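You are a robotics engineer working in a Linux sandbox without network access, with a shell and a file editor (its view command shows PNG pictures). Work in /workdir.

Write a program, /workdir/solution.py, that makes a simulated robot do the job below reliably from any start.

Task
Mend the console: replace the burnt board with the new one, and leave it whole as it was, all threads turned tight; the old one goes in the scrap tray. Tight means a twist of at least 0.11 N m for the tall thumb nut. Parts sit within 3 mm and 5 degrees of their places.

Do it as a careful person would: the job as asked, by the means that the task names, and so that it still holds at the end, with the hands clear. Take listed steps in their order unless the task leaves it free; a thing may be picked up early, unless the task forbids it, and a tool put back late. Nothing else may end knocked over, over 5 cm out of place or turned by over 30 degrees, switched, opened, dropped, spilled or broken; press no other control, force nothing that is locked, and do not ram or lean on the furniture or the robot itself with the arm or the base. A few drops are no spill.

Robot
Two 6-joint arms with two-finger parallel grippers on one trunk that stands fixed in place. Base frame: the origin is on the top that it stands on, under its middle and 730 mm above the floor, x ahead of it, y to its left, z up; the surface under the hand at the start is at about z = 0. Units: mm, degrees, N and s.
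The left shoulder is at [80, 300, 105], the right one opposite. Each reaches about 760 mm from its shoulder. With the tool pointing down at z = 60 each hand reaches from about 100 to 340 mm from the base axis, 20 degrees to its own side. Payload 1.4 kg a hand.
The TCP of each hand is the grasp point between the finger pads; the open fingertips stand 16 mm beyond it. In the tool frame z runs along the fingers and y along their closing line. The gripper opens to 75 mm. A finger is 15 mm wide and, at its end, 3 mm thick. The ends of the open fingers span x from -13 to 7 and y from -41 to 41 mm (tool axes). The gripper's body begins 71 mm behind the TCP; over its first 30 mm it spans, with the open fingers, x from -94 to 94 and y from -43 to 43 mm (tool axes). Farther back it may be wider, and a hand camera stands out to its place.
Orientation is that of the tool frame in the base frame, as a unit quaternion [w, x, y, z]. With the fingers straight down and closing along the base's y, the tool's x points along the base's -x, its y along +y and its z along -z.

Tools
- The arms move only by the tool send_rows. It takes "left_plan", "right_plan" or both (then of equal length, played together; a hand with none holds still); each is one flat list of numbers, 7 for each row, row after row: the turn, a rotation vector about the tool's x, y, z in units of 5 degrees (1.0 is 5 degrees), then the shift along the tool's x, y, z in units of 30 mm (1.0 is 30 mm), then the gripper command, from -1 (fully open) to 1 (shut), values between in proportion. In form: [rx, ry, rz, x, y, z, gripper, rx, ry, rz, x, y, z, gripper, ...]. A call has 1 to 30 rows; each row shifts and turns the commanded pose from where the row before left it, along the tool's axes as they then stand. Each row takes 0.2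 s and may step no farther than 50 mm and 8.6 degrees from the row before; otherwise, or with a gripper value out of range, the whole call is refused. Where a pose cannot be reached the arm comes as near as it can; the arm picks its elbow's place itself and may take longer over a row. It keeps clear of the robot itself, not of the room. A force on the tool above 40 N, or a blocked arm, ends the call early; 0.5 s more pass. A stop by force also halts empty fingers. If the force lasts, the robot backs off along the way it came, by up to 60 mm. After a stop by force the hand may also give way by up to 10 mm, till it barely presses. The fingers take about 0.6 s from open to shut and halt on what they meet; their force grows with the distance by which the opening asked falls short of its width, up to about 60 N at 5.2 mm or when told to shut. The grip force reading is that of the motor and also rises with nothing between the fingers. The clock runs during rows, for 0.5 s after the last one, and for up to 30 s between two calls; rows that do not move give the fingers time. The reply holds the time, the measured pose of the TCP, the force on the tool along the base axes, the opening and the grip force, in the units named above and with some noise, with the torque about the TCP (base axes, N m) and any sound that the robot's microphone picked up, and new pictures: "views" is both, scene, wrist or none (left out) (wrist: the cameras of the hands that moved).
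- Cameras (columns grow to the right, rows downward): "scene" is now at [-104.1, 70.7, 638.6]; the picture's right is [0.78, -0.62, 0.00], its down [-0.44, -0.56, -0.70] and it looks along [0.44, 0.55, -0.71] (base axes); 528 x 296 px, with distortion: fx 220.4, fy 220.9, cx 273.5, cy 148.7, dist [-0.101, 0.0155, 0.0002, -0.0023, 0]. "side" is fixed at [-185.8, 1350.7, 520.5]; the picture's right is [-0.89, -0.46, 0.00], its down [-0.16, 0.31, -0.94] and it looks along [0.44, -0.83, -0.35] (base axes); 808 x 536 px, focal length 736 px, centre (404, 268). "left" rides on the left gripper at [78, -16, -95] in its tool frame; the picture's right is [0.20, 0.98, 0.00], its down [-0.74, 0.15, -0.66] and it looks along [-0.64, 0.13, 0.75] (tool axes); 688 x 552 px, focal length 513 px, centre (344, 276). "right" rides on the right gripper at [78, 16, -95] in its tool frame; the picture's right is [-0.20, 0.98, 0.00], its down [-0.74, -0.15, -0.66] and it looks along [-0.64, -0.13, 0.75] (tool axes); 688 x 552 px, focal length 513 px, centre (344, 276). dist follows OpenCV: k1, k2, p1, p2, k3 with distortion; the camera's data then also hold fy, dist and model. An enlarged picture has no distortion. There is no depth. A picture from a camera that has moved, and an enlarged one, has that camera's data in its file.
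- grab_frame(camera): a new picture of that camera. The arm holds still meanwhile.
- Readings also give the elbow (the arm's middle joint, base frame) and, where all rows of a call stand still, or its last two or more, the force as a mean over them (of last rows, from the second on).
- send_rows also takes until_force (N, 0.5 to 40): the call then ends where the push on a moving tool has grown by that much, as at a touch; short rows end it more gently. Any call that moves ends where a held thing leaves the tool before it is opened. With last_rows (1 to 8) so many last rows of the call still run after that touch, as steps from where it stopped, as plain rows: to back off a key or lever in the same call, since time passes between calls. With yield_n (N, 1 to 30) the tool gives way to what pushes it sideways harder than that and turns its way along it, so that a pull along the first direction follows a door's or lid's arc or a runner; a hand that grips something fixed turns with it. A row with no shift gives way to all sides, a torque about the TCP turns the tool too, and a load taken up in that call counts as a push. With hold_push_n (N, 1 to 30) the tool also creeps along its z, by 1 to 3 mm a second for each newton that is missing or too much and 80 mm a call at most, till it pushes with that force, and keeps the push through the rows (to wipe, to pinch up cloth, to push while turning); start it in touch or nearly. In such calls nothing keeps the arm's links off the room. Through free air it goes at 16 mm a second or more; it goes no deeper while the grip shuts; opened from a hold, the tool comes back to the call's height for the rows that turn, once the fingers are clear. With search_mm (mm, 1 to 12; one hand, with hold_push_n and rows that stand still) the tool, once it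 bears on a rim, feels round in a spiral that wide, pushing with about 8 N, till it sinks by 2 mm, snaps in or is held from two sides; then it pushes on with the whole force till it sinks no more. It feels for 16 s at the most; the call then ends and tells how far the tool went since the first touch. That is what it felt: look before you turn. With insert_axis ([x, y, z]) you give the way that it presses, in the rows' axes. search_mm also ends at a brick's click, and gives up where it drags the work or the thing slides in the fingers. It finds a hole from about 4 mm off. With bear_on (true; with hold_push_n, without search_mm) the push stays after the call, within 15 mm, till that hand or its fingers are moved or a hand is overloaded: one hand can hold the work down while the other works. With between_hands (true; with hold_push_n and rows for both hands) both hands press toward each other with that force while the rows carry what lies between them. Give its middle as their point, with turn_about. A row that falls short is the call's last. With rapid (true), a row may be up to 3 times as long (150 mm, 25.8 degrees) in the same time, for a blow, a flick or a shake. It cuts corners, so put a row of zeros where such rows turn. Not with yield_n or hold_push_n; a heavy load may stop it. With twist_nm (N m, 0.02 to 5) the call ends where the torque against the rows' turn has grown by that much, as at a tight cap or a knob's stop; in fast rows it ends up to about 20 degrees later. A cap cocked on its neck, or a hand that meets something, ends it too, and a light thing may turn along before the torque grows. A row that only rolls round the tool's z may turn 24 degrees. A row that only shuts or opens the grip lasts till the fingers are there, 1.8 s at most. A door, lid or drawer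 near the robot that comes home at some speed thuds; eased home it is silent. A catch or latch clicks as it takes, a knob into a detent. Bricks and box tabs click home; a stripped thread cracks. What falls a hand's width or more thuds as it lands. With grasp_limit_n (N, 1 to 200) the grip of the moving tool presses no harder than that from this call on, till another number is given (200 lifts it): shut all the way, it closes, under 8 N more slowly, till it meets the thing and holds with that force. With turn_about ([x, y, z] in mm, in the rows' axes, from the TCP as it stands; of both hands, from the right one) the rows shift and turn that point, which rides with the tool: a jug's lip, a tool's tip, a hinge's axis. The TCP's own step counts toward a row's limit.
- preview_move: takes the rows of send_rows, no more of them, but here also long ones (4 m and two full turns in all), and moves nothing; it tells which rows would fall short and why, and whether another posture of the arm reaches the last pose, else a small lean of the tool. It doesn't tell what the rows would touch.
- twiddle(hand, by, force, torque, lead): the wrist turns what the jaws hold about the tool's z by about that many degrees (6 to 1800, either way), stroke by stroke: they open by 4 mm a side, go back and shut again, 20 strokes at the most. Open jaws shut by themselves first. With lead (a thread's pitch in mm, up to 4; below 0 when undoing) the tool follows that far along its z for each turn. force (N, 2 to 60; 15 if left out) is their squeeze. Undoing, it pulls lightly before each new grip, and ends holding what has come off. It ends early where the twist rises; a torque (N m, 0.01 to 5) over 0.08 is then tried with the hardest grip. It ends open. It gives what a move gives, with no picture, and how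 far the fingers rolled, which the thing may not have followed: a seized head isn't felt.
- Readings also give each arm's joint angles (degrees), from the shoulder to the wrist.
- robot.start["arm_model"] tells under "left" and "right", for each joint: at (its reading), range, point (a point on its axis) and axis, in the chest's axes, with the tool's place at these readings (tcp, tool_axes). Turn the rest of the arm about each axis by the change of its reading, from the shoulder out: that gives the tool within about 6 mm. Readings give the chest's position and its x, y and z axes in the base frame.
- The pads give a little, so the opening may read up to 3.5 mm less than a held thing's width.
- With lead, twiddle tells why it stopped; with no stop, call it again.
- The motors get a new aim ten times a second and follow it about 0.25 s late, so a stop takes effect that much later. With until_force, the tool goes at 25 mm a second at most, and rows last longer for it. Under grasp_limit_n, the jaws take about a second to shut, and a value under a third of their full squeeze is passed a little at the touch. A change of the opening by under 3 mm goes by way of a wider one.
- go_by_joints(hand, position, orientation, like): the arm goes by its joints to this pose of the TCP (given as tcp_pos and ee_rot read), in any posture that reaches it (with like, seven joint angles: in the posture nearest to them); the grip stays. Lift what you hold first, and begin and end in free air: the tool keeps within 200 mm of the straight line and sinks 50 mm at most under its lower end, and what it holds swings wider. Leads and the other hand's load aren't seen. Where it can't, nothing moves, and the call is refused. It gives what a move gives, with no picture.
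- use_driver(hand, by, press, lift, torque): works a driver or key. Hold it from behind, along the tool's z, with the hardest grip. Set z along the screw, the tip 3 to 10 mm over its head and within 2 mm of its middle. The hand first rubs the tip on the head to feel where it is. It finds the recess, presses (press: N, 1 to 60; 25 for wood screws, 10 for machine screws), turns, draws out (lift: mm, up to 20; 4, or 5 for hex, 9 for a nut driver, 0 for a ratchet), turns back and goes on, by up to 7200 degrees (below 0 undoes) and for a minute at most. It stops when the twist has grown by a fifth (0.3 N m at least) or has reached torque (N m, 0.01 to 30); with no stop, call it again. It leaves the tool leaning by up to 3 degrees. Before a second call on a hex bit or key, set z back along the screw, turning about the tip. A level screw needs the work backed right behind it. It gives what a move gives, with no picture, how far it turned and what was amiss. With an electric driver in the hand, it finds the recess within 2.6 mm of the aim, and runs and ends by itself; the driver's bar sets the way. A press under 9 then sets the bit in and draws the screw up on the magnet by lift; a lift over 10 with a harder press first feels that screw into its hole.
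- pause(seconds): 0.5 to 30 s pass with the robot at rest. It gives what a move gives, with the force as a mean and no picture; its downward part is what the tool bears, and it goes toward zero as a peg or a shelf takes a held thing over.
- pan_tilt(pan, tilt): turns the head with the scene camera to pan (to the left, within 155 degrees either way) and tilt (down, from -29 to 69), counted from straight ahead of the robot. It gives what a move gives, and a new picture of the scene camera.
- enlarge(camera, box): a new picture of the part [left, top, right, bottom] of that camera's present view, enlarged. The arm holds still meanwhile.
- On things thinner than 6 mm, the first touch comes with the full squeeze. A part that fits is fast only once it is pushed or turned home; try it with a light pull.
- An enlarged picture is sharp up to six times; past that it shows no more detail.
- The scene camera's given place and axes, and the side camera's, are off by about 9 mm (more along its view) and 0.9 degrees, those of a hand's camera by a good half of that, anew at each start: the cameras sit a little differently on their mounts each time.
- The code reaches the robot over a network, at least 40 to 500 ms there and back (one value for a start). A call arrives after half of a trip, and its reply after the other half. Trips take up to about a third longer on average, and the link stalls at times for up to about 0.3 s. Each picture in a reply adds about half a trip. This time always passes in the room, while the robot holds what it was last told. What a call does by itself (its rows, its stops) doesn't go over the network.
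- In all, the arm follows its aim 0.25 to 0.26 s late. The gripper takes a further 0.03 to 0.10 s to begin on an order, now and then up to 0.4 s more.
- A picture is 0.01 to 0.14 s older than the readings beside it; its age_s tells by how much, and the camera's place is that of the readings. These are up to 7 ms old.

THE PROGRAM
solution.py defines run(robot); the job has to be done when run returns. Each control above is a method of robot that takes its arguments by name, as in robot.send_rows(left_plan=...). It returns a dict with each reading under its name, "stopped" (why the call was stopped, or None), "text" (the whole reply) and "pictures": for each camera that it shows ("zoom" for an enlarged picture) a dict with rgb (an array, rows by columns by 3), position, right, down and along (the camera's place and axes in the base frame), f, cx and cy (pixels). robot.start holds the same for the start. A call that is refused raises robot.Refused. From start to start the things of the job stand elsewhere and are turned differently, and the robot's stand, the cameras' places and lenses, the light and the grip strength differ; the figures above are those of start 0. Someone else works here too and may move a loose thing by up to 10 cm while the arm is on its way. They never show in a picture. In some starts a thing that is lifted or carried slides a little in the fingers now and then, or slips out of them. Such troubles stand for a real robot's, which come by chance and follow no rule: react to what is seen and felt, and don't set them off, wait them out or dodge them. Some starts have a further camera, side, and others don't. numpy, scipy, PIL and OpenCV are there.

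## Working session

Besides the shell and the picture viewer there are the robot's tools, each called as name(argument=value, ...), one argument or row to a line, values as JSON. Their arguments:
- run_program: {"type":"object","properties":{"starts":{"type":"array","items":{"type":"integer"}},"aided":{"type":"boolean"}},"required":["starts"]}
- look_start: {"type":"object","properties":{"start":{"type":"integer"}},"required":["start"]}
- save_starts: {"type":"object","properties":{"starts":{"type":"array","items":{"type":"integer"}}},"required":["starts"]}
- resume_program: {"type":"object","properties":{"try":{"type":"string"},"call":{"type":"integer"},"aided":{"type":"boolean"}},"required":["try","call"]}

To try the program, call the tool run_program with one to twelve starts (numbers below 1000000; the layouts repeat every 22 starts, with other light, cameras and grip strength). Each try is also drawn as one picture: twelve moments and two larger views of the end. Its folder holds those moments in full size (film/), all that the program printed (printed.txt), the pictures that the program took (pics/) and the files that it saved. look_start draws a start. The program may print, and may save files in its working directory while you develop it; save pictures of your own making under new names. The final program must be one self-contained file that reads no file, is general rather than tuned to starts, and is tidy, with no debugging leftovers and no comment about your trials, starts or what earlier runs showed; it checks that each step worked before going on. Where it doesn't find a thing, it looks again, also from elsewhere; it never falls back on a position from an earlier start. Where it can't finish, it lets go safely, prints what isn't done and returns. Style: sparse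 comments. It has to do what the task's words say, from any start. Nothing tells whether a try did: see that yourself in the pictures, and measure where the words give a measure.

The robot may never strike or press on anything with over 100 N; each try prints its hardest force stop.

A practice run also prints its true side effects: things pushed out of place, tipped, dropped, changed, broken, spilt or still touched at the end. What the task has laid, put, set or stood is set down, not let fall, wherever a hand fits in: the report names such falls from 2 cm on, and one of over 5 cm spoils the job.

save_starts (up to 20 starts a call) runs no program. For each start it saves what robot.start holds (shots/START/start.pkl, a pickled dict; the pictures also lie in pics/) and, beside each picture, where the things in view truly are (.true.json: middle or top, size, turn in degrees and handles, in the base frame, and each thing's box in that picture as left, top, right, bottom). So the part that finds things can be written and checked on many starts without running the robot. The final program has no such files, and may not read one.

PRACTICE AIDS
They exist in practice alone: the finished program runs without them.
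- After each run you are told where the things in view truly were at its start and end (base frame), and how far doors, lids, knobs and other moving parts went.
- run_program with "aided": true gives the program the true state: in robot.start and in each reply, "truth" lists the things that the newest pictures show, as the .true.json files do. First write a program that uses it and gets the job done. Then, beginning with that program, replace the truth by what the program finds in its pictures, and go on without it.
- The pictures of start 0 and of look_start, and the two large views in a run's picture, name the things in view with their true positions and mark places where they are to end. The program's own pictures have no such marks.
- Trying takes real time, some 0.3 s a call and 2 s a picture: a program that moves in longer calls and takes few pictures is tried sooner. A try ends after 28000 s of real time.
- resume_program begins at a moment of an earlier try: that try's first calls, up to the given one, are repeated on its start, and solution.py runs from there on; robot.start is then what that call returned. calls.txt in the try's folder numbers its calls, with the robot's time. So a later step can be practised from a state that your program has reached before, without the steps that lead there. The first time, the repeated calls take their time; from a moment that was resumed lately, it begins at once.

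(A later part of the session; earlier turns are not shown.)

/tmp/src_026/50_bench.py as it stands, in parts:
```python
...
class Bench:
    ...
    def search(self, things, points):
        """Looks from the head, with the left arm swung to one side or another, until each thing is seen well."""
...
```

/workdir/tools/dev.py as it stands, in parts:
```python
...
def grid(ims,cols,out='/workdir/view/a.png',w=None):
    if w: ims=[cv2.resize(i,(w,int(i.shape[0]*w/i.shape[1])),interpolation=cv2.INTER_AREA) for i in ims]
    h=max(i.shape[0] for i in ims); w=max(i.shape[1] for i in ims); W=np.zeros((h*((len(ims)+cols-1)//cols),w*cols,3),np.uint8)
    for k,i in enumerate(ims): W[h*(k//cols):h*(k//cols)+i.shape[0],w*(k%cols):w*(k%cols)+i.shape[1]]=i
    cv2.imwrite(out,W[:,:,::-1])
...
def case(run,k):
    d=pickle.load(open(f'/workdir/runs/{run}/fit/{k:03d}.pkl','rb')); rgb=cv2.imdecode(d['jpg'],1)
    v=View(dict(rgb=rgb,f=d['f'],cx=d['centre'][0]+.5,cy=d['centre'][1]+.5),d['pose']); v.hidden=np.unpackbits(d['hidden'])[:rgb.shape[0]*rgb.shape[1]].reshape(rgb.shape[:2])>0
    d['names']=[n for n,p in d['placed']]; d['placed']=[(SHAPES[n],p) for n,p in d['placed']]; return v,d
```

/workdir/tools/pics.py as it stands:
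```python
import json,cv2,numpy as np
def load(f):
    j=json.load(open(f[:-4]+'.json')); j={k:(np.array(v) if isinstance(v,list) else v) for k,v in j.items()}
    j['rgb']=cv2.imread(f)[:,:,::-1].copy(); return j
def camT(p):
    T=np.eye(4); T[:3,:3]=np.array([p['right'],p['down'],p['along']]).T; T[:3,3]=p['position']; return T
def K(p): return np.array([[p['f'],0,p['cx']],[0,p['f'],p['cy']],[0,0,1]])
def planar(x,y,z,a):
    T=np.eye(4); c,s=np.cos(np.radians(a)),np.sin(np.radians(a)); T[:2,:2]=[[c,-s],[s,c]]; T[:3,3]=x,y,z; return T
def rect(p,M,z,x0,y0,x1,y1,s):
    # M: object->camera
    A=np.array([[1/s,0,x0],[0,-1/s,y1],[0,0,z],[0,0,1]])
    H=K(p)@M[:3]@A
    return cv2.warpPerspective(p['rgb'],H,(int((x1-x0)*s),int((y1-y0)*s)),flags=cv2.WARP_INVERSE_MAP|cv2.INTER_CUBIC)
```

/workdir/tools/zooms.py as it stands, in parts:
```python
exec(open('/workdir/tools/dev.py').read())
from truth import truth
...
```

```bash
cd /workdir; cat src/30_models.py src/40_arm.py; cat tools/hooks.py; cat tools/dev.py
```

```text
# What the things look like, each in its own frame with z = 0 at its foot

@lru_cache(64)
def finger_shape(gap):
    sections = [(16, -5.3, 0, 2.8), (-10.3, -26.8, 0.45, 7.4), (-46, -61, 3.25, 22.3),
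                (-53, -67, 3.3, 25), (-70, -70, 3.3, 27)]
    solids = []
    for side in (-1, 1):
        rings = [ring(back, 7, side * (gap / 2 + inner), side * (gap / 2 + outer), z) for z, back, inner, outer in sections]
        solids += [Solid(rings[k + 1], rings[k], 'dark', edged=k < 2) for k in range(4)]
    return Shape(solids)


def base_shape():
    floor = 8.3
    rims = [ring(-95 + d, 95 - d, -68 + d, 68 - d, z, 11.2 - d) for z in (floor, 24) for d in (0, 3.1)]
    solids = [box(-95, 95, -68, 68, 0, floor - 0.15, 'dark', 11.2), box(-93, 93, -66, 66, 1, floor, 'green', 11, edged=False)]
    for k in range(len(rims[0])):
        low, high = (np.array([out[k - 1], out[k], ins[k], ins[k - 1]]) for out, ins in (rims[:2], rims[2:]))
        solids.append(Solid(low, high, 'dark'))
    for s in (-1, 1):
        solids += [box(s * 50, s * 76, t * 62.5, t * 64.8, floor, 28.8, 'dark') for t in (-1, 1)]
        solids += [box(s * 89.4, s * 91.8, -6, 6, floor, 28.8, 'dark'),
                   box(-38, 38, 24 + s * 7.5, 24 + s * 10.7, floor, 22.1, 'dark'),
                   box(s * 38.3, s * 41.6, 18, 30, floor, 22.1, 'dark')]
    solids += [box(-38.5, 38.5, 16.5, 31.5, floor, 12.2, 'dark', edged=False), box(-31, 31, 23, 25, 12.2, 12.22, 'amber'),
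               box(-46, -27.7, -46.1, -40.7, floor, 13.9, 'cream', edged=False), disc(-18, -28, 2.1, 14, 22, 'grey', edged=False)]
    solids += [disc(x, y, 4, 13.98, 14, 'amber') for x, y in ((-18, -28), (-62, -14), (-62, -42))]
    chips = [(-69, -54.8, 39.6, 48.6), (54.9, 66.1, 44.1, 51.9), (22, 39, -31, -13),
             (55.9, 69.1, -16.5, -7.4), (55.9, 69.1, -38.6, -29.5), (21.8, 31.1, -51.5, -44.5)]
    return Shape(solids + [box(*chip, floor, floor + 0.02, 'dark') for chip in chips])


def shell_shape():
    return Shape([box(-95, 95, -68, 68, 0, 20, 'cream', 11.5), box(-50.3, 50.3, 7.9, 40.1, 20, 33.8, 'dark'),
                  disc(62.3, -38.3, 9.2, 20, 20.02, 'orange')])


def cartridge_shape():
    def on_front(outline, depth, colour):
        flat = outline[:, [0, 2, 1]]
        return Solid(flat - [0, 7, 0], flat - [0, 7 + depth, 0], colour)
    return Shape([box(-38, 38, -7, 7, 0, 78, 'red', 1.4), on_front(ring(-31.9, 31.9, 47.4, 74.8, 0), 0.03, 'navy'),
                  on_front(circle(-20.5, 61.3, 8.6, 0), 0.06, 'yellow')], period=180)


def board_shape(burnt):
    solids = [box(-30, 30, -20, 20, 1.58, 1.6, 'amber', 2.2),
              box(-26, -6, -14, 6, 1.6, 15.5, 'brown' if burnt else 'yellow', 1.2),
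              box(-26.2, -5.8, -7, -1, 1.6, 15.6, 'dark'),
              box(-29.95, 29.95, -19.95, 19.95, 0, 1.58, 'dark', 2.2, edged=False)]
    for side in (-1, 1):
        sound = side > 0 or not burnt
        solids += [disc(2, 11 * side, 4.2, 1.6, 12.1, 'blue' if sound else 'dark', sound),
                   disc(2, 11 * side, 3.35, 12.1, 12.12, 'grey', sound),
                   box(14.8, 21.2, 14 * side - 1.9, 14 * side + 1.9, 1.6, 1.64, 'dark', edged=sound)]
    if burnt:
        solids.append(disc(8, -7, 12, 1.6, 1.61, 'brown', edged=False))
    return Shape(solids, 1.5)


def nut_lie(angle):
    """The nut's own frame when it is tipped over by this angle, with its head above the origin."""
    turned = tipped(angle) @ at(z=-17.5)
    rims = np.r_[circle(0, 0, 6, 0), circle(0, 0, 9.15, 13), circle(0, 0, 9.15, 22)]
    return at(z=-apply(turned, rims)[:, 2].min()) @ turned


def nut_shape(angle=0):
    head, stem = (9.5, 5.3) if 45 < angle < 135 else (9.15, 6)  # on its side, the shiny flanks mirror the ground
    parts = [(head + 0.01, 21.98, 22, 'amber'), (head, 13, 21.98, 'amber', angle > 0), (stem, 0, 13, 'amber'),
             (2.27, 22, 22.02, 'dark'), (2.27, 0, -0.02, 'dark')]
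    solids = [Solid(*(apply(nut_lie(angle), circle(0, 0, r, z)) for z in (low, high)), *looks) for r, low, high, *looks in parts]
    return Shape(solids, 1, period=360 if angle % 180 else 1)


def tray_shape():
    return Shape([Solid(ring(-63, 63, -47, 47, 0, 11), ring(-65, 65, -50, 50, 22, 12), 'red')], 3, period=180)


# Moving

JOINTS = [0, 1, 3, 4, 5, 6]
FRICTION = np.array([0.3, 1.0, 0.85, 0.7, 0.45, 0.55])
MOUNTS = {'left': [78.1, -16.4, -94.5, -34.31, -28.0, 74.72], 'right': [78.1, 16.4, -94.5, -29.46, -36.24, 96.82]}
UP = np.array([0, 0, 1.0])
GRIPPER_BODY = lattice(np.linspace(-94, 94, 9), [-43, 0, 43], [-71])


class Trouble(Exception):
    pass


def raised(T, height):
    return at(z=height) @ T


class Arm:
    """One soft arm. Its aim runs ahead of each joint by a learnt lead, and its readings are bent to match what it sees."""

    def __init__(self, robot, hand):
        self.robot, self.hand = robot, hand
        model = robot.start['arm_model'][hand]
        chest = np.array(robot.start['chest position'])
        self.zero = np.array(model['at'])[JOINTS]
        self.range = np.array(model['range'])[JOINTS].T
        self.points = np.array(model['point'])[JOINTS] + chest
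        self.axes = np.array(model['axis'])[JOINTS]
        self.axes /= norm(self.axes, axis=1)[:, None]
        self.flange = at(*model['tcp'] + chest)
        self.flange[:3, :3] = Rotation.from_matrix(np.array(model['tool_axes']).T).as_matrix()
        self.leads = np.array([FRICTION, -FRICTION])
        self.bend, self.bend_doubt = np.zeros(3), 3.0
        self.opening, self.squeeze, self.sound = 75.0, 200, ''
        self.held = self.in_hand = self.mount = None
        self.note(robot.start)
        self.aim = self.q

    def fk(self, q, jacobian=False):
        T, axes, points = np.eye(4), [], []
        turns = Rotation.from_rotvec(self.axes * np.radians(q - self.zero)[:, None]).as_matrix()
        for point, axis, turn in zip(self.points, self.axes, turns):
            axes.append(T[:3, :3] @ axis)
            points.append(apply(T, point))
            step = np.eye(4)
            step[:3, :3], step[:3, 3] = turn, point - turn @ point
            T = T @ step
        T = T @ self.flange
        if jacobian:
            return T, np.c_[np.radians(np.cross(axes, T[:3, 3] - np.array(points))), axes].T
        return T

    def ik(self, T, seed):
        """Joint angles for a reading; out of reach, the tool leans rather than falls short."""
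        low, high = self.range + [[2], [-2]]
        q, weight = np.clip(seed, low, high), np.array([1, 1, 1, 0.3, 0.3, 0.3])
        for _ in range(40):
            now, J = self.fk(q, True)
            J, error = J * weight[:, None], gap_between(now, T) * weight
            free = np.ones(6, bool)
            for _ in range(2):
                step = np.linalg.solve((J * free).T @ (J * free) + 1e-3 * np.eye(6), (J * free).T @ error)
                free &= ~(((q <= low) & (step < 0)) | ((q >= high) & (step > 0)))
            q = np.clip(q + step * min(1, 15 / max(abs(step).max(), 1e-9)), low, high)
            if abs(step).max() < 0.003:
                break
        return q

    def polar(self, T):
        x, y = T[:2, 3] - self.points[0, :2]
        return np.hypot(x, y), np.degrees(np.arctan2(y, x))

    def around(self, radius, bearing, z, roll=0):
        return at(*self.points[0, :2], z, bearing) @ at(radius, yaw=roll) @ DOWN

    def bent(self, T, sign=1):
        turn = twist(np.r_[0, 0, 0, sign * apply(at(yaw=self.polar(T)[1]), self.bend)])
        return at(*T[:3, 3]) @ turn @ at(*-T[:3, 3]) @ T

    def level_by(self, pose):
        """Takes the tilt out of the readings that makes this level thing look askew."""
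        error = np.degrees(np.cross(pose[:3, 2], UP))
        self.bend = self.bend + apply(at(yaw=-self.polar(self.reading)[1]), error)

    @property
    def tool(self):
        return self.bent(self.reading)

    def roll(self, T):
        return wrap(yaw_of(T @ DOWN) - self.polar(T)[1])

    def posture(self, T):
        return self.ik(self.bent(T, -1), np.array([-self.polar(T)[1], 15, 95, 65, 90, self.roll(T)]))

    def reaches(self, T, lift=25):
        radius, bearing = self.polar(T)
        if not 125 < radius < 500 or abs(bearing) > 110 or abs(self.roll(T)) > 112:
            return False
        if norm(gap_between(self.bent(self.fk(self.posture(raised(T, lift)))), raised(T, lift))) > 1:
            return False
        if radius > 175 + 4 * tilt_of(T @ DOWN):
            return True
        way = np.linspace(self.aim, self.posture(T), 10)
        return 'body' not in self.robot.preview_move(**self.plan(map(self.row, way, way[1:])))['text']

    def note(self, reply):
        w, x, y, z = reply[self.hand + '_ee_rot']
        self.reading = at(*reply[self.hand + '_tcp_pos'])
        self.reading[:3, :3] = Rotation.from_quat([x, y, z, w]).as_matrix()
        q = np.array(reply[self.hand + '_joint angles'])[JOINTS]
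        now, J = self.fk(q, True)
        self.q = q + np.linalg.solve(J.T @ J + 0.3 * np.eye(6), J.T @ gap_between(now, self.reading))
        self.gap = reply[self.hand + '_finger_gap']
        self.force = np.array(reply.get(self.hand + '_mean force', reply[self.hand + '_ft_force']))
        self.torque = reply[self.hand + '_moment'][2]
        self.sound = reply.get('heard') or self.sound

    def reset(self, q):
        """Puts the robot's aim where this program takes it to be."""
        T = self.fk(q)
        x, y, z, w = Rotation.from_matrix(T[:3, :3]).as_quat().tolist()
        self.note(self.robot.go_by_joints(hand=self.hand, position=T[:3, 3].tolist(), orientation=[w, x, y, z],
                                          like=np.insert(q, 2, 0).tolist()))
        self.aim = q

    def calibrate(self):
        """Finds out from the sight of the fingers how the hand's camera is mounted."""
        nominal, best = inv(twist(np.array(MOUNTS[self.hand]))), 0.5
        for radius in (300, 250, 200):
            self.reset(self.posture(self.around(radius, self.polar(self.reading)[1], 150)))
            pose, share = locate_fingers(View(self.picture()), finger_shape(self.gap), nominal)
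            if share > best:
                best, self.mount = share, inv(pose)
            if best > 0.85:
                break
        if self.mount is None:
            raise Trouble(f'the {self.hand} camera does not show the fingers')

    def picture(self):
        return self.robot.grab_frame(camera=self.hand)['pictures'][self.hand]

    def look(self):
        view = View(self.picture(), self.tool @ self.mount)
        view.hide(finger_shape(self.gap), inv(self.mount))
        view.hidden[-40:] = True
        return view

    def outline(self):
        """Points on the hand and its load, in the tool's frame."""
        points = [finger_shape(max(self.gap, self.opening)).corners, GRIPPER_BODY]
        if self.held:
            points.append(apply(self.in_hand, self.held.bulk))
        return np.concatenate(points)

    def row(self, start, end):
        step = untwist(inv(self.fk(start)) @ self.fk(end))
        return np.r_[step[3:] / 5, step[:3] / 30, 1 - self.opening / 37.5]

    def plan(self, rows):
        return {self.hand + '_plan': np.ravel(list(rows)).tolist()}

    def play(self, aims, rapid=False, **options):
        """Sends joint aims as rows; tells whether a stop on torque ended them."""
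        aims, stopped = list(np.clip(aims, self.range[0] + 0.3, self.range[1] - 0.3)), None
        while aims and not stopped:
            rows = []
            while aims and len(rows) < 30:
                aim = aims.pop(0)
                while norm(self.row(self.aim, aim)[:6].reshape(2, 3), axis=1).max() > (4.8 if rapid else 1.6):
                    aims.insert(0, aim)
                    aim = (self.aim + aim) / 2
                rows.append(self.row(self.aim, aim))
                self.aim = aim
            reply = self.robot.send_rows(**self.plan(rows), views='none', rapid=rapid, **options)
            self.note(reply)
            stopped = reply['stopped']
            if stopped or 'out of reach' in reply['text']:
                self.resume()
        if self.held and self.gap < self.held.width - 5:
            thing, self.held = self.held, None
            thing.pose, thing.seated, thing.lost = self.tool @ self.in_hand, False, True
            raise Trouble(f'the {thing.name} has slipped from the fingers')
        if stopped and 'torque' not in stopped:
            raise Trouble(stopped)
        return bool(stopped)

    def resume(self):
        for rise in (0, 10, 30):
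            with suppress(self.robot.Refused):
                return self.reset(self.ik(raised(self.reading, rise), self.q) + self.leads.mean(0))
        self.aim = self.q

    def follow(self, path, learn=0.7, rest=0, **options):
        """Runs through joint angles, leading each joint by its friction."""
        there, way, aims = self.q, np.zeros(6), []
        aim = np.clip(self.aim, self.q + self.leads[1], self.q + self.leads[0])
        for q in path:
            up, down = q > there + 0.06, q < there - 0.06
            aim = np.select([up, down], q + self.leads, aim)
            there, way = np.where(up | down, q, there), np.select([up, down], [1, -1], way)
            aims.append(aim)
        if len(aims) == 1:
            aims.insert(0, (self.aim + aim) / 2)
        stopped = self.play(aims + [aim] * rest, **options)
        self.lesson = np.clip(there - self.q, -0.8, 0.8) * np.where([way > 0, way < 0], 1, 0.4 * abs(way))
        self.learn(learn)
        return stopped

    def learn(self, share):
        leads = self.leads + share * self.lesson
        self.leads = np.clip(leads.mean(0), -1, 1) + np.clip((leads[0] - leads[1]) / 2, 0.5 * FRICTION, 1.4 * FRICTION) * [[1], [-1]]

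    def line(self, poses, step=30, turn=6.5):
        """Joint angles through the poses: straight over short ways, else swinging round the shoulder at an even height."""
        path, start = [], self.q
        for end in map(self.posture, poses):
            A, B = self.fk(start), self.fk(end)
            shift, swing = B[:3, 3] - A[:3, 3], end - start
            turning = max(norm(gap_between(A, B)[3:]), abs(swing[5] - swing[0]))
            count = int(max(norm(shift) / step, turning / turn)) + 1
            axes = slice(0, 3) if norm(shift[:2]) < 60 else slice(2, 3)
            for share in np.arange(1, count + 1) / count:
                T = self.fk(start + share * swing)
                T[axes, 3] = (A[:3, 3] + share * shift)[axes]
                path.append(self.ik(T, start + share * swing))
            start = end
        return path

    def go(self, *poses, step=30, **options):
        self.follow(self.line(poses, step), **options)

    def settle(self, T, within=1.0, tries=4):
        goal = self.posture(T)
        for _ in range(tries):
            error = gap_between(self.reading, self.fk(goal))
            if norm(error[:2]) < within and abs(error[2]) < 2 * within and norm(error[3:]) < within:
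                return
            self.follow([goal])
< truncated lines 321-347 >
...< 2))
        return None


# ---- dev hooks
import pickle, sys, os, traceback
np.set_printoptions(precision=1, suppress=True, linewidth=220)
CASES={}; CALLS=[0]; NOW=[0.0]; LOG=[]; SHOT=[0]
def say(*a): print(f'{NOW[0]:6.1f} c{CALLS[0]}',*a,file=open('log.txt','a'))
class Spy:
    def __init__(s,robot): s.__dict__['r']=robot
    def __getattr__(s,k):
        f=getattr(s.r,k)
        if k in('start','Refused'): return f
        def g(**kw):
            try: r=f(**kw)
            except Exception as e: say('EXC',k,e); raise
            CALLS[0]+=1; NOW[0]=r.get('t',NOW[0])
            if r.get('truth') and r.get('pictures'):
                say('      truth',*[f"{t['name'].split()[-1][:5]}{np.array(t['centre']).round(1).tolist()}{t.get('yaw',0):.0f}" for t in r['truth'] if 'centre' in t and t['name'].split()[-1] in('nut','base','board')])
            odd={a:v for a,v in r.items() if not(a.startswith(('left_','right_','chest','head','left joints','right joints','stopped in')) or a in('t','text','truth','pictures')) and v}
            if odd: say('  !',k,odd)
            return r
        return g
def wrapm(cls,name,show):
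    f=getattr(cls,name)
    def g(self,*a,**k):
        r=f(self,*a,**k); show(self,r,*a,**k); return r
    setattr(cls,name,g)
def P(T): return None if T is None else np.r_[T[:3,3],yaw_of(T)]
def TP(T): return np.r_[T[:3,3],yaw_of(T@DOWN),(T@DOWN)[:2,2]*57.3]
_follow=Arm.follow
def follow(self,path,**k):
    r=_follow(self,path,**k); e=gap_between(self.fk(path[-1]),self.reading)
    LOG.append(dict(t=NOW[0],call=CALLS[0],aim=self.aim.copy(),q=self.q.copy(),goal=path[-1],force=self.force,torque=self.torque,gap=self.gap,tool=self.tool,leads=self.leads.copy()))
    say('    mv',sys._getframe(1).f_code.co_name,len(path),TP(self.tool),'err',e,'F',self.force,'M',self.torque,'gap',self.gap)
    return r
Arm.follow=follow
wrapm(Arm,'grip',lambda s,r,*a,**k:say('   grip',a,s.gap,TP(s.tool)))
wrapm(Arm,'touch',lambda s,r,*a,**k:say('   touch',r))
wrapm(Arm,'calibrate',lambda s,r:say(' mount',untwist(inv(twist(np.array(MOUNTS[s.hand])))@s.mount)))
def draw(view,placed,tag):
    im=(255*(view.rgb/255.)**.7).astype(np.uint8).copy(); shape,pose=placed[0]
    idx,ac,st=visible_edges(view,placed)
    if len(idx):
        px=view.project(apply(pose,shape.points[idx])); o,w=find_edges(view,px,ac,st,3); ok=((abs(o)<1.3)&(w>0)).any(1)
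        for p,k in zip(px,ok): cv2.circle(im,tuple(np.round(p*8).astype(int).tolist()),7,(0,255,0) if k else (255,0,255),-1,cv2.LINE_AA,3)
    cv2.putText(im,tag,(5,im.shape[0]-10),0,.7,(255,255,0),2); os.makedirs('fit',exist_ok=True)
    cv2.imwrite(f'fit/{SHOT[0]:03d}.jpg',im[:,:,::-1]); SHOT[0]+=1
JOB=[None]
def nm(shape): return next((t.name+(f'@{t.angle:.0f}' if t.angle else '') for t in JOB[0].things if t.shape is shape),'?')
_locate=locate
def locate(view,placed,spread,reach=0,least=.5):
    pose,share=_locate(view,placed,spread,reach,least); n=nm(placed[0][0])
    say(f'  fit#{SHOT[0]}',n,'NONE' if pose is None else f'{share:.2f} {untwist(inv(placed[0][1])@pose)}')
    os.makedirs('fit',exist_ok=True)
    pickle.dump(dict(jpg=cv2.imencode('.png',view.rgb)[1],f=view.f,centre=view.centre,pose=view.pose,hidden=np.packbits(view.hidden),placed=[(nm(s),p) for s,p in placed],spread=spread,reach=reach,found=pose,share=share,call=CALLS[0]),open(f'fit/{SHOT[0]:03d}.pkl','wb'))
    draw(view,placed if pose is None else along_with(placed,pose),f'{SHOT[0]} c{CALLS[0]} {n} '+('NONE' if pose is None else f'{share:.2f}'))
    return pose,share
def _spot(s,r,view,thing):
    say('  spot',thing.name,P(r[0]),round(r[1],2))
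wrapm(Bench,'spot_in',_spot)
wrapm(Bench,'scan',lambda s,r,arm,t:say('  SCAN',t.name,r,t.angle,P(t.pose)))
wrapm(Bench,'see',lambda s,r,arm,thing,*a,**k:say('  see',thing.name,P(thing.pose),None if r is None else round(r,1),'bend',arm.bend[:2]))
wrapm(Bench,'see_held',lambda s,r,arm,*a:say('  HELD off',untwist(inv(s.seat_of(arm.held))@arm.tool@arm.in_hand),'inhand',untwist(inv(arm.in_hand@arm.held.grasp(180*(arm.in_hand[1,1]<0))))))
def _tr(self,*a): Exception.__init__(self,*a); say('TROUBLE',*a,[f.name for f in traceback.extract_stack()[-12:-1] if f.name not in('g','follow','attempt','run')])
Trouble.__init__=_tr
for _n in('hunt','recover','regroup','bring','give_up','search','put_aside','insert','regrip','stand_up','feel_in'):
    def _pre(n=_n):
        f=getattr(Repair,n)
        def g(self,*a,**k):
            say(' >',n,*[getattr(x,'name',getattr(x,'hand','')) for x in a]); return f(self,*a,**k)
        setattr(Repair,n,g)
    _pre()
wrapm(Bench,'misfit',lambda s,r,arm,t,*a:say('  MISFIT',t.name,r))
wrapm(Bench,'free_spot',lambda s,r,thing,*a:say(' spot for',thing.name,P(r)))
DROP=[]; STEPNO=[-1]; RNG=[None]; _travel=Bench.travel
def travel(self,arm,goal):
    if RNG[0] is None: RNG[0]=np.random.default_rng(int(abs(self.robot.start['left_tcp_pos'][0]*1e4+self.robot.start['right_tcp_pos'][1]*10)))
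    if not(arm.held and STEPNO[0] in DROP and norm(gap_between(arm.tool,goal)[:2])>40): return _travel(self,arm,goal)
    DROP.remove(STEPNO[0]); play=arm.play
    def spoilt(aims,**k):
        del arm.play; aims=list(aims); n=min(int(RNG[0].uniform(.1,1)*len(aims))+2,30,len(aims)); rows=[]
        for i,aim in enumerate(aims[:n]):
            if i==n-2: arm.opening=arm.held.width+8
            rows.append(arm.row(arm.aim,aim)); arm.aim=aim
        say('INJECTED drop',arm.held.name,n,len(aims)); arm.note(self.robot.send_rows(**arm.plan(rows),views='none')); arm.go.__self__.opening=0
        arm.play([arm.aim]*3)
    arm.play=spoilt; return _travel(self,arm,goal)
Bench.travel=travel
_steps=Repair.steps
def steps(self):
    JOB[0]=self; out=[('regroup',self.regroup)] if PATCH else []
    for k,(name,f) in enumerate(_steps(self)):
        def g(k=k,name=name,f=f):
            say('STEP',k,name); STEPNO[0]=k; save(self,k)
            try: f()
            finally: pickle.dump(LOG,open('log.pkl','wb'))
        if FIRST<=k<=LAST: out.append((name,g))
    return out
Repair.steps=steps
def save(job,k):
    arms={a.hand:{x:(v.name if isinstance(v,Thing) else v) for x,v in a.__dict__.items() if x!='robot'} for a in (job.left,job.right)}
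    th={t.name:{x:v for x,v in t.__dict__.items() if x in('pose','seated','spot','seat','lost','askew','angle','lean')} for t in job.things}
    rest={x:v for x,v in job.__dict__.items() if not isinstance(v,(Arm,Thing,Spy)) and x!='things'}
    pickle.dump((arms,th,rest,CALLS[0],{x:job.robot.start[x] for x in job.robot.start if x!='truth'}),open(f'state{k}.pkl','wb'))
_run=run
def run(robot):
    global FIRST,LAST,STATE,PATCH
    spy=Spy(robot)
    if CASES and robot.start['t']>1:
        FIRST,LAST,STATE,PATCH=CASES[min(CASES,key=lambda t:abs(t-robot.start['t']))]
    if STATE:
        arms,th,rest,CALLS[0],st=pickle.load(open(STATE,'rb')); spy.__dict__['start']=st; _init=Repair.__init__
        def init(job,r):
            _init(job,r); job.__dict__.update(rest)
            for t in job.things: t.__dict__.update(th[t.name]); t.lay(t.angle)
            for a in (job.left,job.right):
                a.__dict__.update(arms[a.hand]); a.held=next((t for t in job.things if t.name==a.held),None)
            exec(PATCH,dict(globals(),job=job,now=robot.start,L=job.left))
        Repair.__init__=init
    try: _run(spy)
    except Exception: say('CRASH',traceback.format_exc()); raise
    say('END')
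import sys,os,pickle,glob,json
sys.path.insert(0,'/workdir/tools')
for f in sorted(glob.glob('/workdir/src/*.py')): exec(compile(open(f).read(),f,'exec'))
from pics import load,rect
np.set_printoptions(precision=2,suppress=True,linewidth=200)
def overlay(view,shape,pose,others=(),g=.7,im=None,s=1):
    if im is None: im=cv2.resize((255*(view.rgb/255.)**g).astype(np.uint8),None,fx=s,fy=s,interpolation=cv2.INTER_CUBIC)
    idx,ac,st=visible_edges(view,[(shape,pose),*others])
    if len(idx):
      px=view.project(apply(pose,shape.points[idx])); o,w=find_edges(view,px,ac,st,3); ok=((abs(o)<1.3)&(w>0)).any(1)
      for p,k in zip(px,ok): cv2.circle(im,tuple(np.round(((p+.5)*s-.5)*8).astype(int).tolist()),8,(0,255,0) if k else (255,0,255),-1,cv2.LINE_AA,3)
    return im
def grid(ims,cols,out='/workdir/view/a.png',w=None):
    if w: ims=[cv2.resize(i,(w,int(i.shape[0]*w/i.shape[1])),interpolation=cv2.INTER_AREA) for i in ims]
    h=max(i.shape[0] for i in ims); w=max(i.shape[1] for i in ims); W=np.zeros((h*((len(ims)+cols-1)//cols),w*cols,3),np.uint8)
    for k,i in enumerate(ims): W[h*(k//cols):h*(k//cols)+i.shape[0],w*(k%cols):w*(k%cols)+i.shape[1]]=i
    cv2.imwrite(out,W[:,:,::-1])
def fit_params(build,par,free,views,poses,spread,others=None,reaches=(6,4,3,2),psig=3.,extra=None,group=None,backdrop='mat',keep=None,quiet=False,spacing=2.):
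    """Joint edge fit of shape parameters and poses. build(par,i)->solids; group[i]=pose index of view i"""
    par=dict(par); p0=dict(par); poses=list(poses); P0=list(poses); n=len(poses); m=len(free)
    if group is None: group=list(range(n))
    if extra is None: extra=[0]*len(views)
    for reach in reaches:
        H=np.zeros((m+6*n,m+6*n)); g=np.zeros(m+6*n); tot=[]; cache={}
        for i,v in enumerate(views):
            if extra[i] not in cache:
                S=Shape(build(par,extra[i]),spacing); dS=[]
                for k in free:
                    so=build(dict(par,**{k:par[k]+.01}),extra[i]); D=[]
                    for a,b in zip(S.solids,so):
                        for (a0,a1),(b0,b1) in zip(a.edges,b.edges):
                            L=norm(a1-a0)
                            if L>.05:
                                q=max(1,round(L/spacing)); t=(np.arange(q)[:,None]+.5)/q; D.append(((b0-a0)*(1-t)+(b1-a1)*t)/.01)
                    dS.append(np.concatenate(D))
                cache[extra[i]]=S,(np.stack(dS,2) if m else np.zeros((len(S.points),3,0)))
            S,dS=cache[extra[i]]; gi=group[i]; P=poses[gi]
            idx,ac,st=visible_edges(v,[(S,P),*(others(i,P) if others else ())])
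            if keep is not None: k=keep(S.points[idx]); idx,ac,st=idx[k],ac[k],st[k]
            if len(idx)<5: tot.append(0); continue
            pts=S.points[idx]; o,w=find_edges(v,v.project(apply(P,pts)),ac,st,reach)
            W=w/(1+(o/(.5*reach))**2)**2; pk=np.arange(len(idx)),W.argmax(1); o=o[pk]; W=W[pk]; tot.append(((abs(o)<1)&(W>0)).mean())
            J=np.einsum('nk,nkj->nj',ac,pixel_jacobian(v,P,pts)); Jp=np.einsum('nj,njk->nk',J[:,:3],dS[idx])
            A=np.c_[Jp,J]; ii=np.r_[:m,m+6*gi:m+6*gi+6]
            H[np.ix_(ii,ii)]+=A.T*W@A; g[ii]+=A.T*W@o
        for gi in range(n):
            ii=np.arange(m+6*gi,m+6*gi+6); k=1/np.square(spread,dtype=float); H[ii,ii]+=k; g[ii]-=k*untwist(inv(P0[gi])@poses[gi])
        H[range(m),range(m)]+=1/psig**2; g[:m]-=np.array([par[k]-p0[k] for k in free])/psig**2
        x=np.linalg.solve(H,g)
        for j,k in enumerate(free): par[k]+=x[j]
        poses=[P@twist(x[m+6*i:m+6*i+6]) for i,P in enumerate(poses)]
    sd=np.sqrt(np.diag(inv(H)))
    if not quiet: print(', '.join(f'{k}={par[k]:.2f}({sd[j]:.2f})' for j,k in enumerate(free))); print('share',np.array(tot))
    return par,poses
def logs(run):
    """picture file -> log entry (matched by content)"""
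    L=pickle.load(open(f'/workdir/runs/{run}/log.pkl','rb')); out={}
    for f in sorted(glob.glob(f'/workdir/runs/{run}/pics/*_left.png')+glob.glob(f'/workdir/runs/{run}/pics/*_right.png')):
        p=load(f); c=f.split('_')[-1][:-4]
        for l in L:
            if c in l.get('pictures',{}) and np.array_equal(l['pictures'][c]['rgb'][:20],p['rgb'][:20]): out[os.path.basename(f)[:-4]]=l
    return out
def mosaic(views,poses,z,x0,y0,x1,y1,s,g=.6,ticks=10,how='median'):
    A=np.array([[1/s,0,x0],[0,-1/s,y1],[0,0,z],[0,0,1]]); st=[]
    for v,M in zip(views,poses):
        H=np.array([[v.f,0,v.centre[0]],[0,v.f,v.centre[1]],[0,0,1]])@M[:3]@A; sz=(int((x1-x0)*s),int((y1-y0)*s))
        im=cv2.warpPerspective(v.rgb,H,sz,flags=cv2.WARP_INVERSE_MAP|cv2.INTER_CUBIC).astype(np.float32)
        m=cv2.warpPerspective((~v.hidden).astype(np.uint8),H,sz,flags=cv2.WARP_INVERSE_MAP|cv2.INTER_NEAREST); im[m==0]=np.nan; st.append(im.astype(np.float16))
    import warnings; warnings.simplefilter('ignore')
    im=np.concatenate([np.nan_to_num((np.nanmedian if how=='median' else np.nanmean)(np.array([a[r:r+50] for a in st],np.float32),0)) for r in range(0,sz[1],50)]); im=(255*(im/255)**g).astype(np.uint8).copy()
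    for x in range(int(np.ceil(x0/ticks)*ticks),int(x1),ticks): u=int((x-x0)*s); cv2.line(im,(u,0),(u,8),(255,255,0)); cv2.putText(im,str(x),(u-8,20),0,.35,(255,255,0))
    for y in range(int(np.ceil(y0/ticks)*ticks),int(y1),ticks): u=int((y1-y)*s); cv2.line(im,(0,u),(8,u),(255,255,0)); cv2.putText(im,str(y),(10,u+4),0,.35,(255,255,0))
    return im
NOM={'left':twist(np.array([78.1,-16.4,-94.5,-34.31,-28.0,74.72])),'right':twist(np.array([78.1,16.4,-94.5,-29.46,-36.24,96.82]))}
MOUNTS={(k//2,['left','right'][k%2]):inv(p) for k,p in enumerate(pickle.load(open('/workdir/view/mounts.pkl','rb'))[1])}
def mask(v,gap,mount):
    m=np.zeros(v.hidden.shape,np.uint8); m[-60:]=1
    for s in finger_shape(gap).solids: cv2.fillConvexPoly(m,cv2.convexHull(v.project(apply(inv(mount),s.corners)).astype(np.int32)),1)
    v.hidden=cv2.dilate(m,np.ones((9,9)))>0; return v
def crop(f,x,y,w,s,g=.6,h=None):
    rgb=load(f)['rgb'] if isinstance(f,str) else f
    return cv2.resize((255*(rgb[y:y+(h or w),x:x+w]/255.)**g).astype(np.uint8),None,fx=s,fy=s,interpolation=cv2.INTER_CUBIC)
def colours(views,shapes,poses,acc=None):
    acc={} if acc is None else acc
    for v,S,P in zip(views,shapes,poses):
        px=np.stack(np.meshgrid(np.arange(0,v.size[0],3),np.arange(0,v.size[1],3)),-1); d,n,c,it,ow=cast(v.rays(px.reshape(-1,2)),[(S,P)])
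        up=n@P[:3,2]; lab=np.where(it<0,-1,c*2+(up<.7)).reshape(px.shape[:2]).astype(np.float32)
        ok=(cv2.erode(lab,np.ones((3,3)))==cv2.dilate(lab,np.ones((3,3))))&(lab>=0)&~v.hidden[::3,::3]
        for l in np.unique(lab[ok]).astype(int): acc.setdefault(NAMES[l//2]+['','|side'][l%2],[]).append(v.rgb[::3,::3][ok&(lab==l)])
    return acc
def report(acc):
    for k,a in sorted(acc.items()):
        a=np.concatenate(a); f=features(a); print(f'{k:14s}',len(a),np.median(a,0),'f',np.median(f,0),'10%',np.percentile(f,10,0),'90%',np.percentile(f,90,0))
SHAPES={'console':base_shape(),'top shell':shell_shape(),'cartridge':cartridge_shape(),'thumb nut':nut_shape(),'burnt board':board_shape(True),'new board':board_shape(False),'scrap tray':tray_shape()}
SHAPES.update({f'thumb nut@{a}':nut_shape(a) for a in (7,77,110,180)})
def case(run,k):
    d=pickle.load(open(f'/workdir/runs/{run}/fit/{k:03d}.pkl','rb')); rgb=cv2.imdecode(d['jpg'],1)
    v=View(dict(rgb=rgb,f=d['f'],cx=d['centre'][0]+.5,cy=d['centre'][1]+.5),d['pose']); v.hidden=np.unpackbits(d['hidden'])[:rgb.shape[0]*rgb.shape[1]].reshape(rgb.shape[:2])>0
    d['names']=[n for n,p in d['placed']]; d['placed']=[(SHAPES[n],p) for n,p in d['placed']]; return v,d
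```

```bash
cd /workdir; tail -32 src/40_arm.py; python3 tools/digest.py 026 | cut -c1-220 | head -150
```

```text
            error = gap_between(self.reading, self.fk(goal))
            if norm(error[:2]) < within and abs(error[2]) < 2 * within and norm(error[3:]) < within:
                return
            self.follow([goal])

    def grip(self, opening, squeeze=None):
        options = {}
        if squeeze and squeeze != self.squeeze:
            self.squeeze = options['grasp_limit_n'] = squeeze
        self.opening = opening
        self.play([self.aim] * 2, **options)

    def relax(self):
        self.play([self.q + self.leads.mean(0)] * 2)

    def push(self, depth, step=3):
        """Aims below (above, if negative) where the tool is, and so presses with about 0.8 N for each mm it is kept from."""
        T = self.tool
        self.follow(self.line([raised(T, -depth)], step), learn=0, rest=3)
        return T[2, 3] - self.tool[2, 3]

    def touch(self, T, beyond=8, step=3):
        """Sinks toward a pose until something bears the tool; tells how far above the pose that is, or None."""
        height = self.tool[2, 3] - T[2, 3]
        while height > -beyond:
            height -= step
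            self.follow([self.posture(raised(T, height))], learn=0, rest=2)
            above = self.tool[2, 3] - T[2, 3]
            if above - height > 2.5 and self.force[2] > 2.5:
                return above
            self.learn(0.5 * (self.force[2] < 2))
        return None
026_134 1268.9 feel {} regrip {3: 10} F (12, 4) tw 0 [] hunt {2: 1, 3: 1, 4: 5} 2:top shell has slipped from the fingers 3:thumb nut has slipped from the fingers 4:burnt board has slipped from the fingers 4:hand does not
026_135 483.2 feel {} regrip {3: 10} F (10, 3) tw 0 [] hunt {2: 1, 3: 1, 4: 1} 2:top shell has slipped from the fingers 3:thumb nut has slipped from the fingers 4:burnt board has slipped from the fingers 4:burnt board is
026_136 450.0 feel {} regrip {3: 10} F (11, 3) tw 0 [] hunt {2: 1, 3: 1, 4: 1} 2:top shell has slipped from the fingers 3:thumb nut has slipped from the fingers 4:burnt board has slipped from the fingers 4:burnt board is
026_137 1279.6 feel {5: 1} regrip {3: 10} F (18, 3) tw 0 [] boar:0.6/0.5 hunt {2: 1, 3: 1, 4: 1, 5: 1, 6: 11} none {6: 1} 2:top shell has slipped from the fingers 3:thumb nut has slipped from the fingers 4:burnt board ha
026_138 1540.5 feel {5: 1, 6: 1, 7: 1, 8: 1} regrip {3: 10, 6: 10} F (19, 7) tw 8 [0.22, 0.23, 0.28] boar:0.3/0.3 nut:0.1/0.0 shel:3.7/0.4 cart:0.5/-0.6 hunt {2: 1, 3: 1, 4: 1, 5: 1, 6: 9, 7: 1} none {6: 1} 2:top shell h
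026_139 1091.6 feel {} regrip {3: 10} F (12, 3) tw 0 [] hunt {2: 1, 3: 5} 2:top shell has slipped from the fingers 3:thumb nut has slipped from the fingers 3:hand does not find the thumb nut 3:hand does not find the thum
026_140 1216.0 feel {} regrip {3: 10} F (11, 3) tw 0 [] hunt {2: 1, 3: 1, 4: 5} 2:top shell has slipped from the fingers 3:thumb nut has slipped from the fingers 4:burnt board has slipped from the fingers 4:hand does not
026_141 926.0 feel {} regrip {3: 10} F (10, 3) tw 0 [] hunt {2: 1, 3: 4, 4: 1, 5: 1} none {3: 1} 2:top shell has slipped from the fingers 3:thumb nut has slipped from the fingers 3:hand does not find the thumb nut 3:hand
026_142 501.0 feel {} regrip {3: 10} F (11, 3) tw 0 [] hunt {2: 1, 3: 1, 4: 1} 2:top shell has slipped from the fingers 3:thumb nut has slipped from the fingers 4:burnt board has slipped from the fingers 4:burnt board is
026_143 1017.1 feel {5: 1, 6: 1, 7: 1, 8: 1} regrip {3: 10, 6: 10} F (16, 7) tw 15 [0.19, 0.25, 0.3] boar:0.6/0.6 nut:0.4/1.1 shel:3.6/0.8 cart:0.7/0.3 hunt {2: 1, 3: 1, 4: 2, 5: 1, 6: 1, 7: 1} none {4: 1} 2:top shell ha
026_144 1176.7 feel {} regrip {3: 10} F (11, 3) tw 0 [] hunt {2: 1, 3: 1, 4: 5} 2:top shell has slipped from the fingers 3:thumb nut has slipped from the fingers 4:burnt board has slipped from the fingers 4:hand does not
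026_145 1303.0 feel {5: 1, 6: 1, 7: 1, 8: 1} regrip {3: 10, 6: 10} F (14, 8) tw 5 [0.24, 0.21, 0.29] boar:0.7/0.8 nut:0.4/0.7 shel:1.3/-0.0 cart:1.3/0.6 hunt {2: 1, 3: 1, 4: 1, 5: 1, 6: 7, 7: 1} 2:top shell has slipped f
```

```bash
cd /workdir; for k in 134 135 136 140 141 142 144; do echo "== $k"; grep -E "INJECTED|SCAN|TROUBLE|STEP|> " runs/026_start$k/log.txt | awk '/STEP 4/{f=1} f' | head -14 | cut -c1-170; done; ls runs/026_start134
```

```text
== 134
 414.1 c225 STEP 4 put the burnt board in the scrap tray
 414.1 c225  > hunt left scrap tray
 437.3 c239 INJECTED drop burnt board 10 28
 441.9 c241 TROUBLE the burnt board has slipped from the fingers ['scrap', 'find', '<genexpr>', 'sighted', 'travel', 'travel', 'go', 'spoilt', 'play']
 441.9 c241  > regroup
 441.9 c241  > recover left burnt board
 444.7 c243  > hunt left burnt board
 446.1 c245   SCAN burnt board False 0 [354.6 352.1   6.   -8.5]
 451.7 c247   SCAN burnt board False 0 [354.6 352.1   6.   -8.5]
 460.1 c249   SCAN burnt board False 0 [354.6 352.1   6.   -8.5]
 460.1 c249  > search  
 518.3 c286   SCAN burnt board False 0 [351.5 325.3   6.  -35.3]
 524.1 c288   SCAN burnt board False 0 [351.5 325.3   6.  -35.3]
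 532.0 c290   SCAN burnt board False 0 [351.5 325.3   6.  -35.3]
== 135
 429.9 c221 STEP 4 put the burnt board in the scrap tray
 429.9 c221  > hunt left scrap tray
 452.4 c232 INJECTED drop burnt board 6 30
 456.6 c234 TROUBLE the burnt board has slipped from the fingers ['scrap', 'find', '<genexpr>', 'sighted', 'travel', 'travel', 'go', 'spoilt', 'play']
 456.6 c234  > regroup
 456.6 c234  > recover left burnt board
 459.8 c236  > hunt left burnt board
 462.6 c238   SCAN burnt board False 0 [320.9 298.2   6.  -44.9]
 468.6 c240   SCAN burnt board True 0.0 [318.5 280.4  29.7 -57.5]
 468.6 c240 STEP 4 put the burnt board in the scrap tray
 468.6 c240  > hunt left scrap tray
 473.7 c242  > bring burnt board
 473.7 c242 TROUBLE the burnt board is out of reach ['_run_module_as_main', '_run_code', '<module>', 'scrap', 'grab', 'bring']
 473.7 c242  > regroup
== 136
 397.9 c209 STEP 4 put the burnt board in the scrap tray
 397.9 c209  > hunt left scrap tray
 412.9 c219 INJECTED drop burnt board 12 13
 418.0 c221 TROUBLE the burnt board has slipped from the fingers ['scrap', 'find', '<genexpr>', 'sighted', 'travel', 'travel', 'go', 'spoilt', 'play']
 418.0 c221  > regroup
 418.0 c221  > recover left burnt board
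 421.0 c223  > hunt left burnt board
 423.3 c225   SCAN burnt board False 0 [ 224.6  443.2    6.  -174. ]
 429.2 c227   SCAN burnt board False 0 [ 224.6  443.2    6.  -174. ]
 437.2 c229   SCAN burnt board True 0.0 [ 239.   406.5   19.8 -172.7]
 437.2 c229 STEP 4 put the burnt board in the scrap tray
 437.2 c229  > hunt left scrap tray
 441.6 c231  > bring burnt board
 441.6 c231 TROUBLE the burnt board is out of reach ['_run_module_as_main', '_run_code', '<module>', 'scrap', 'grab', 'bring']
== 140
 386.1 c205 STEP 4 put the burnt board in the scrap tray
 386.1 c205  > hunt left scrap tray
 407.8 c216 INJECTED drop burnt board 10 29
 412.4 c218 TROUBLE the burnt board has slipped from the fingers ['scrap', 'find', '<genexpr>', 'sighted', 'travel', 'travel', 'go', 'spoilt', 'play']
 412.4 c218  > regroup
 412.4 c218  > recover left burnt board
 415.3 c220  > hunt left burnt board
 418.2 c222   SCAN burnt board False 0 [272.1 342.8   6.  -26.4]
 423.9 c224   SCAN burnt board False 0 [272.1 342.8   6.  -26.4]
 431.8 c226   SCAN burnt board False 0 [272.1 342.8   6.  -26.4]
 431.8 c226  > search  
 493.0 c265   SCAN burnt board False 0 [122.8 277.    6.   -2.7]
 496.5 c267   SCAN burnt board False 0 [122.8 277.    6.   -2.7]
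 503.9 c269   SCAN burnt board False 0 [122.8 277.    6.   -2.7]
== 141
 816.2 c335 STEP 4 put the burnt board in the scrap tray
 816.2 c335  > hunt left scrap tray
 835.7 c347 INJECTED drop burnt board 6 11
 839.6 c349 TROUBLE the burnt board has slipped from the fingers ['scrap', 'find', '<genexpr>', 'sighted', 'travel', 'travel', 'go', 'spoilt', 'play']
 839.6 c349  > regroup
 839.6 c349  > recover left burnt board
 842.8 c351  > hunt left burnt board
 846.4 c353   SCAN burnt board True 0.0 [351.7 390.6  34.2 -87. ]
 846.4 c353 STEP 4 put the burnt board in the scrap tray
 846.4 c353  > hunt left scrap tray
 882.9 c377 STEP 5 fit the new board
 904.6 c391  > insert 
 904.6 c391 INJECTED drop new board 27 29
 912.8 c393 TROUBLE the new board has slipped from the fingers ['insert', 'find', '<genexpr>', 'sighted', 'travel', 'travel', 'go', 'spoilt', 'play']
== 142
 369.8 c214 STEP 4 put the burnt board in the scrap tray
 369.8 c214  > hunt left scrap tray
 403.3 c233 INJECTED drop burnt board 17 27
 409.3 c235 TROUBLE the burnt board has slipped from the fingers ['scrap', 'find', '<genexpr>', 'sighted', 'travel', 'travel', 'go', 'spoilt', 'play']
 409.3 c235  > regroup
 409.3 c235  > recover left burnt board
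 412.1 c237  > hunt left burnt board
 413.5 c239   SCAN burnt board False 0 [282.2 417.    6.   38.1]
 419.2 c241   SCAN burnt board False 0 [282.2 417.    6.   38.1]
 427.5 c243   SCAN burnt board False 0 [282.2 417.    6.   38.1]
 427.5 c243  > search  
 484.9 c281   SCAN burnt board False 0 [306.5 397.    6.   14.9]
 489.9 c283   SCAN burnt board True 0.0 [288.7 388.6  20.6  20.9]
 489.9 c283 STEP 4 put the burnt board in the scrap tray
== 144
 358.1 c208 STEP 4 put the burnt board in the scrap tray
 358.1 c208  > hunt left scrap tray
 373.8 c218 INJECTED drop burnt board 9 12
 378.0 c220 TROUBLE the burnt board has slipped from the fingers ['scrap', 'find', '<genexpr>', 'sighted', 'travel', 'travel', 'go', 'spoilt', 'play']
 378.0 c220  > regroup
 378.0 c220  > recover left burnt board
 380.7 c222  > hunt left burnt board
 384.1 c224   SCAN burnt board False 0 [296.5 381.4   6.  -90.8]
 389.8 c226   SCAN burnt board False 0 [296.5 381.4   6.  -90.8]
 398.1 c228   SCAN burnt board False 0 [296.5 381.4   6.  -90.8]
 398.1 c228  > search  
 453.4 c264   SCAN burnt board False 0 [ 343.8  399.     6.  -162.2]
 458.6 c266   SCAN burnt board False 0 [ 343.8  399.     6.  -162.2]
 466.1 c268   SCAN burnt board False 0 [ 343.8  399.     6.  -162.2]
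calls.txt
film
film.png
fit
log.pkl
log.txt
pics
printed.txt
solution.py
state0.pkl
state1.pkl
state2.pkl
state3.pkl
state4.pkl
```

```bash
cd /workdir; cat > tools/firstscan.py <<'E'
import sys,re
exec(open('/workdir/tools/dev.py').read())
# firstscan.py name run... : the pictures of the first hunt after each slip of that thing
name=sys.argv[1]; ims=[]
for run in sys.argv[2:]:
    L=open(f'/workdir/runs/{run}/log.txt').read().split('\n'); on=False; seen=[]
    for l in L:
        if 'TROUBLE' in l and 'slipped' in l and name in l and not seen: on=True
        m=re.search(r' c(\d+) +fit#(\d+) (.*?) ',l)
        if on and m and name in l and m.group(1) not in [s[0] for s in seen]: seen.append((m.group(1),int(m.group(2))))
        if on and ('STEP' in l or len(seen)==3): break
    for c,k in (seen+[(None,None)]*3)[:3]:
        if c is None: ims.append(np.zeros((552,688,3),np.uint8)); continue
        v,d=case(run,k); im=(255*(v.rgb/255.)**.7).astype(np.uint8).copy(); cv2.putText(im,f'{run} #{k}',(5,540),0,.9,(255,255,0),2); ims.append(im)
grid(ims,3,w=520)
E
export OMP_NUM_THREADS=1; python3 tools/firstscan.py "burnt board" 026_start134 026_start135 026_start136; cp view/a.png view/b.png;  python3 tools/firstscan.py "burnt board" 026_start140 026_start142 026_start144
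```

```text
(no output)
```

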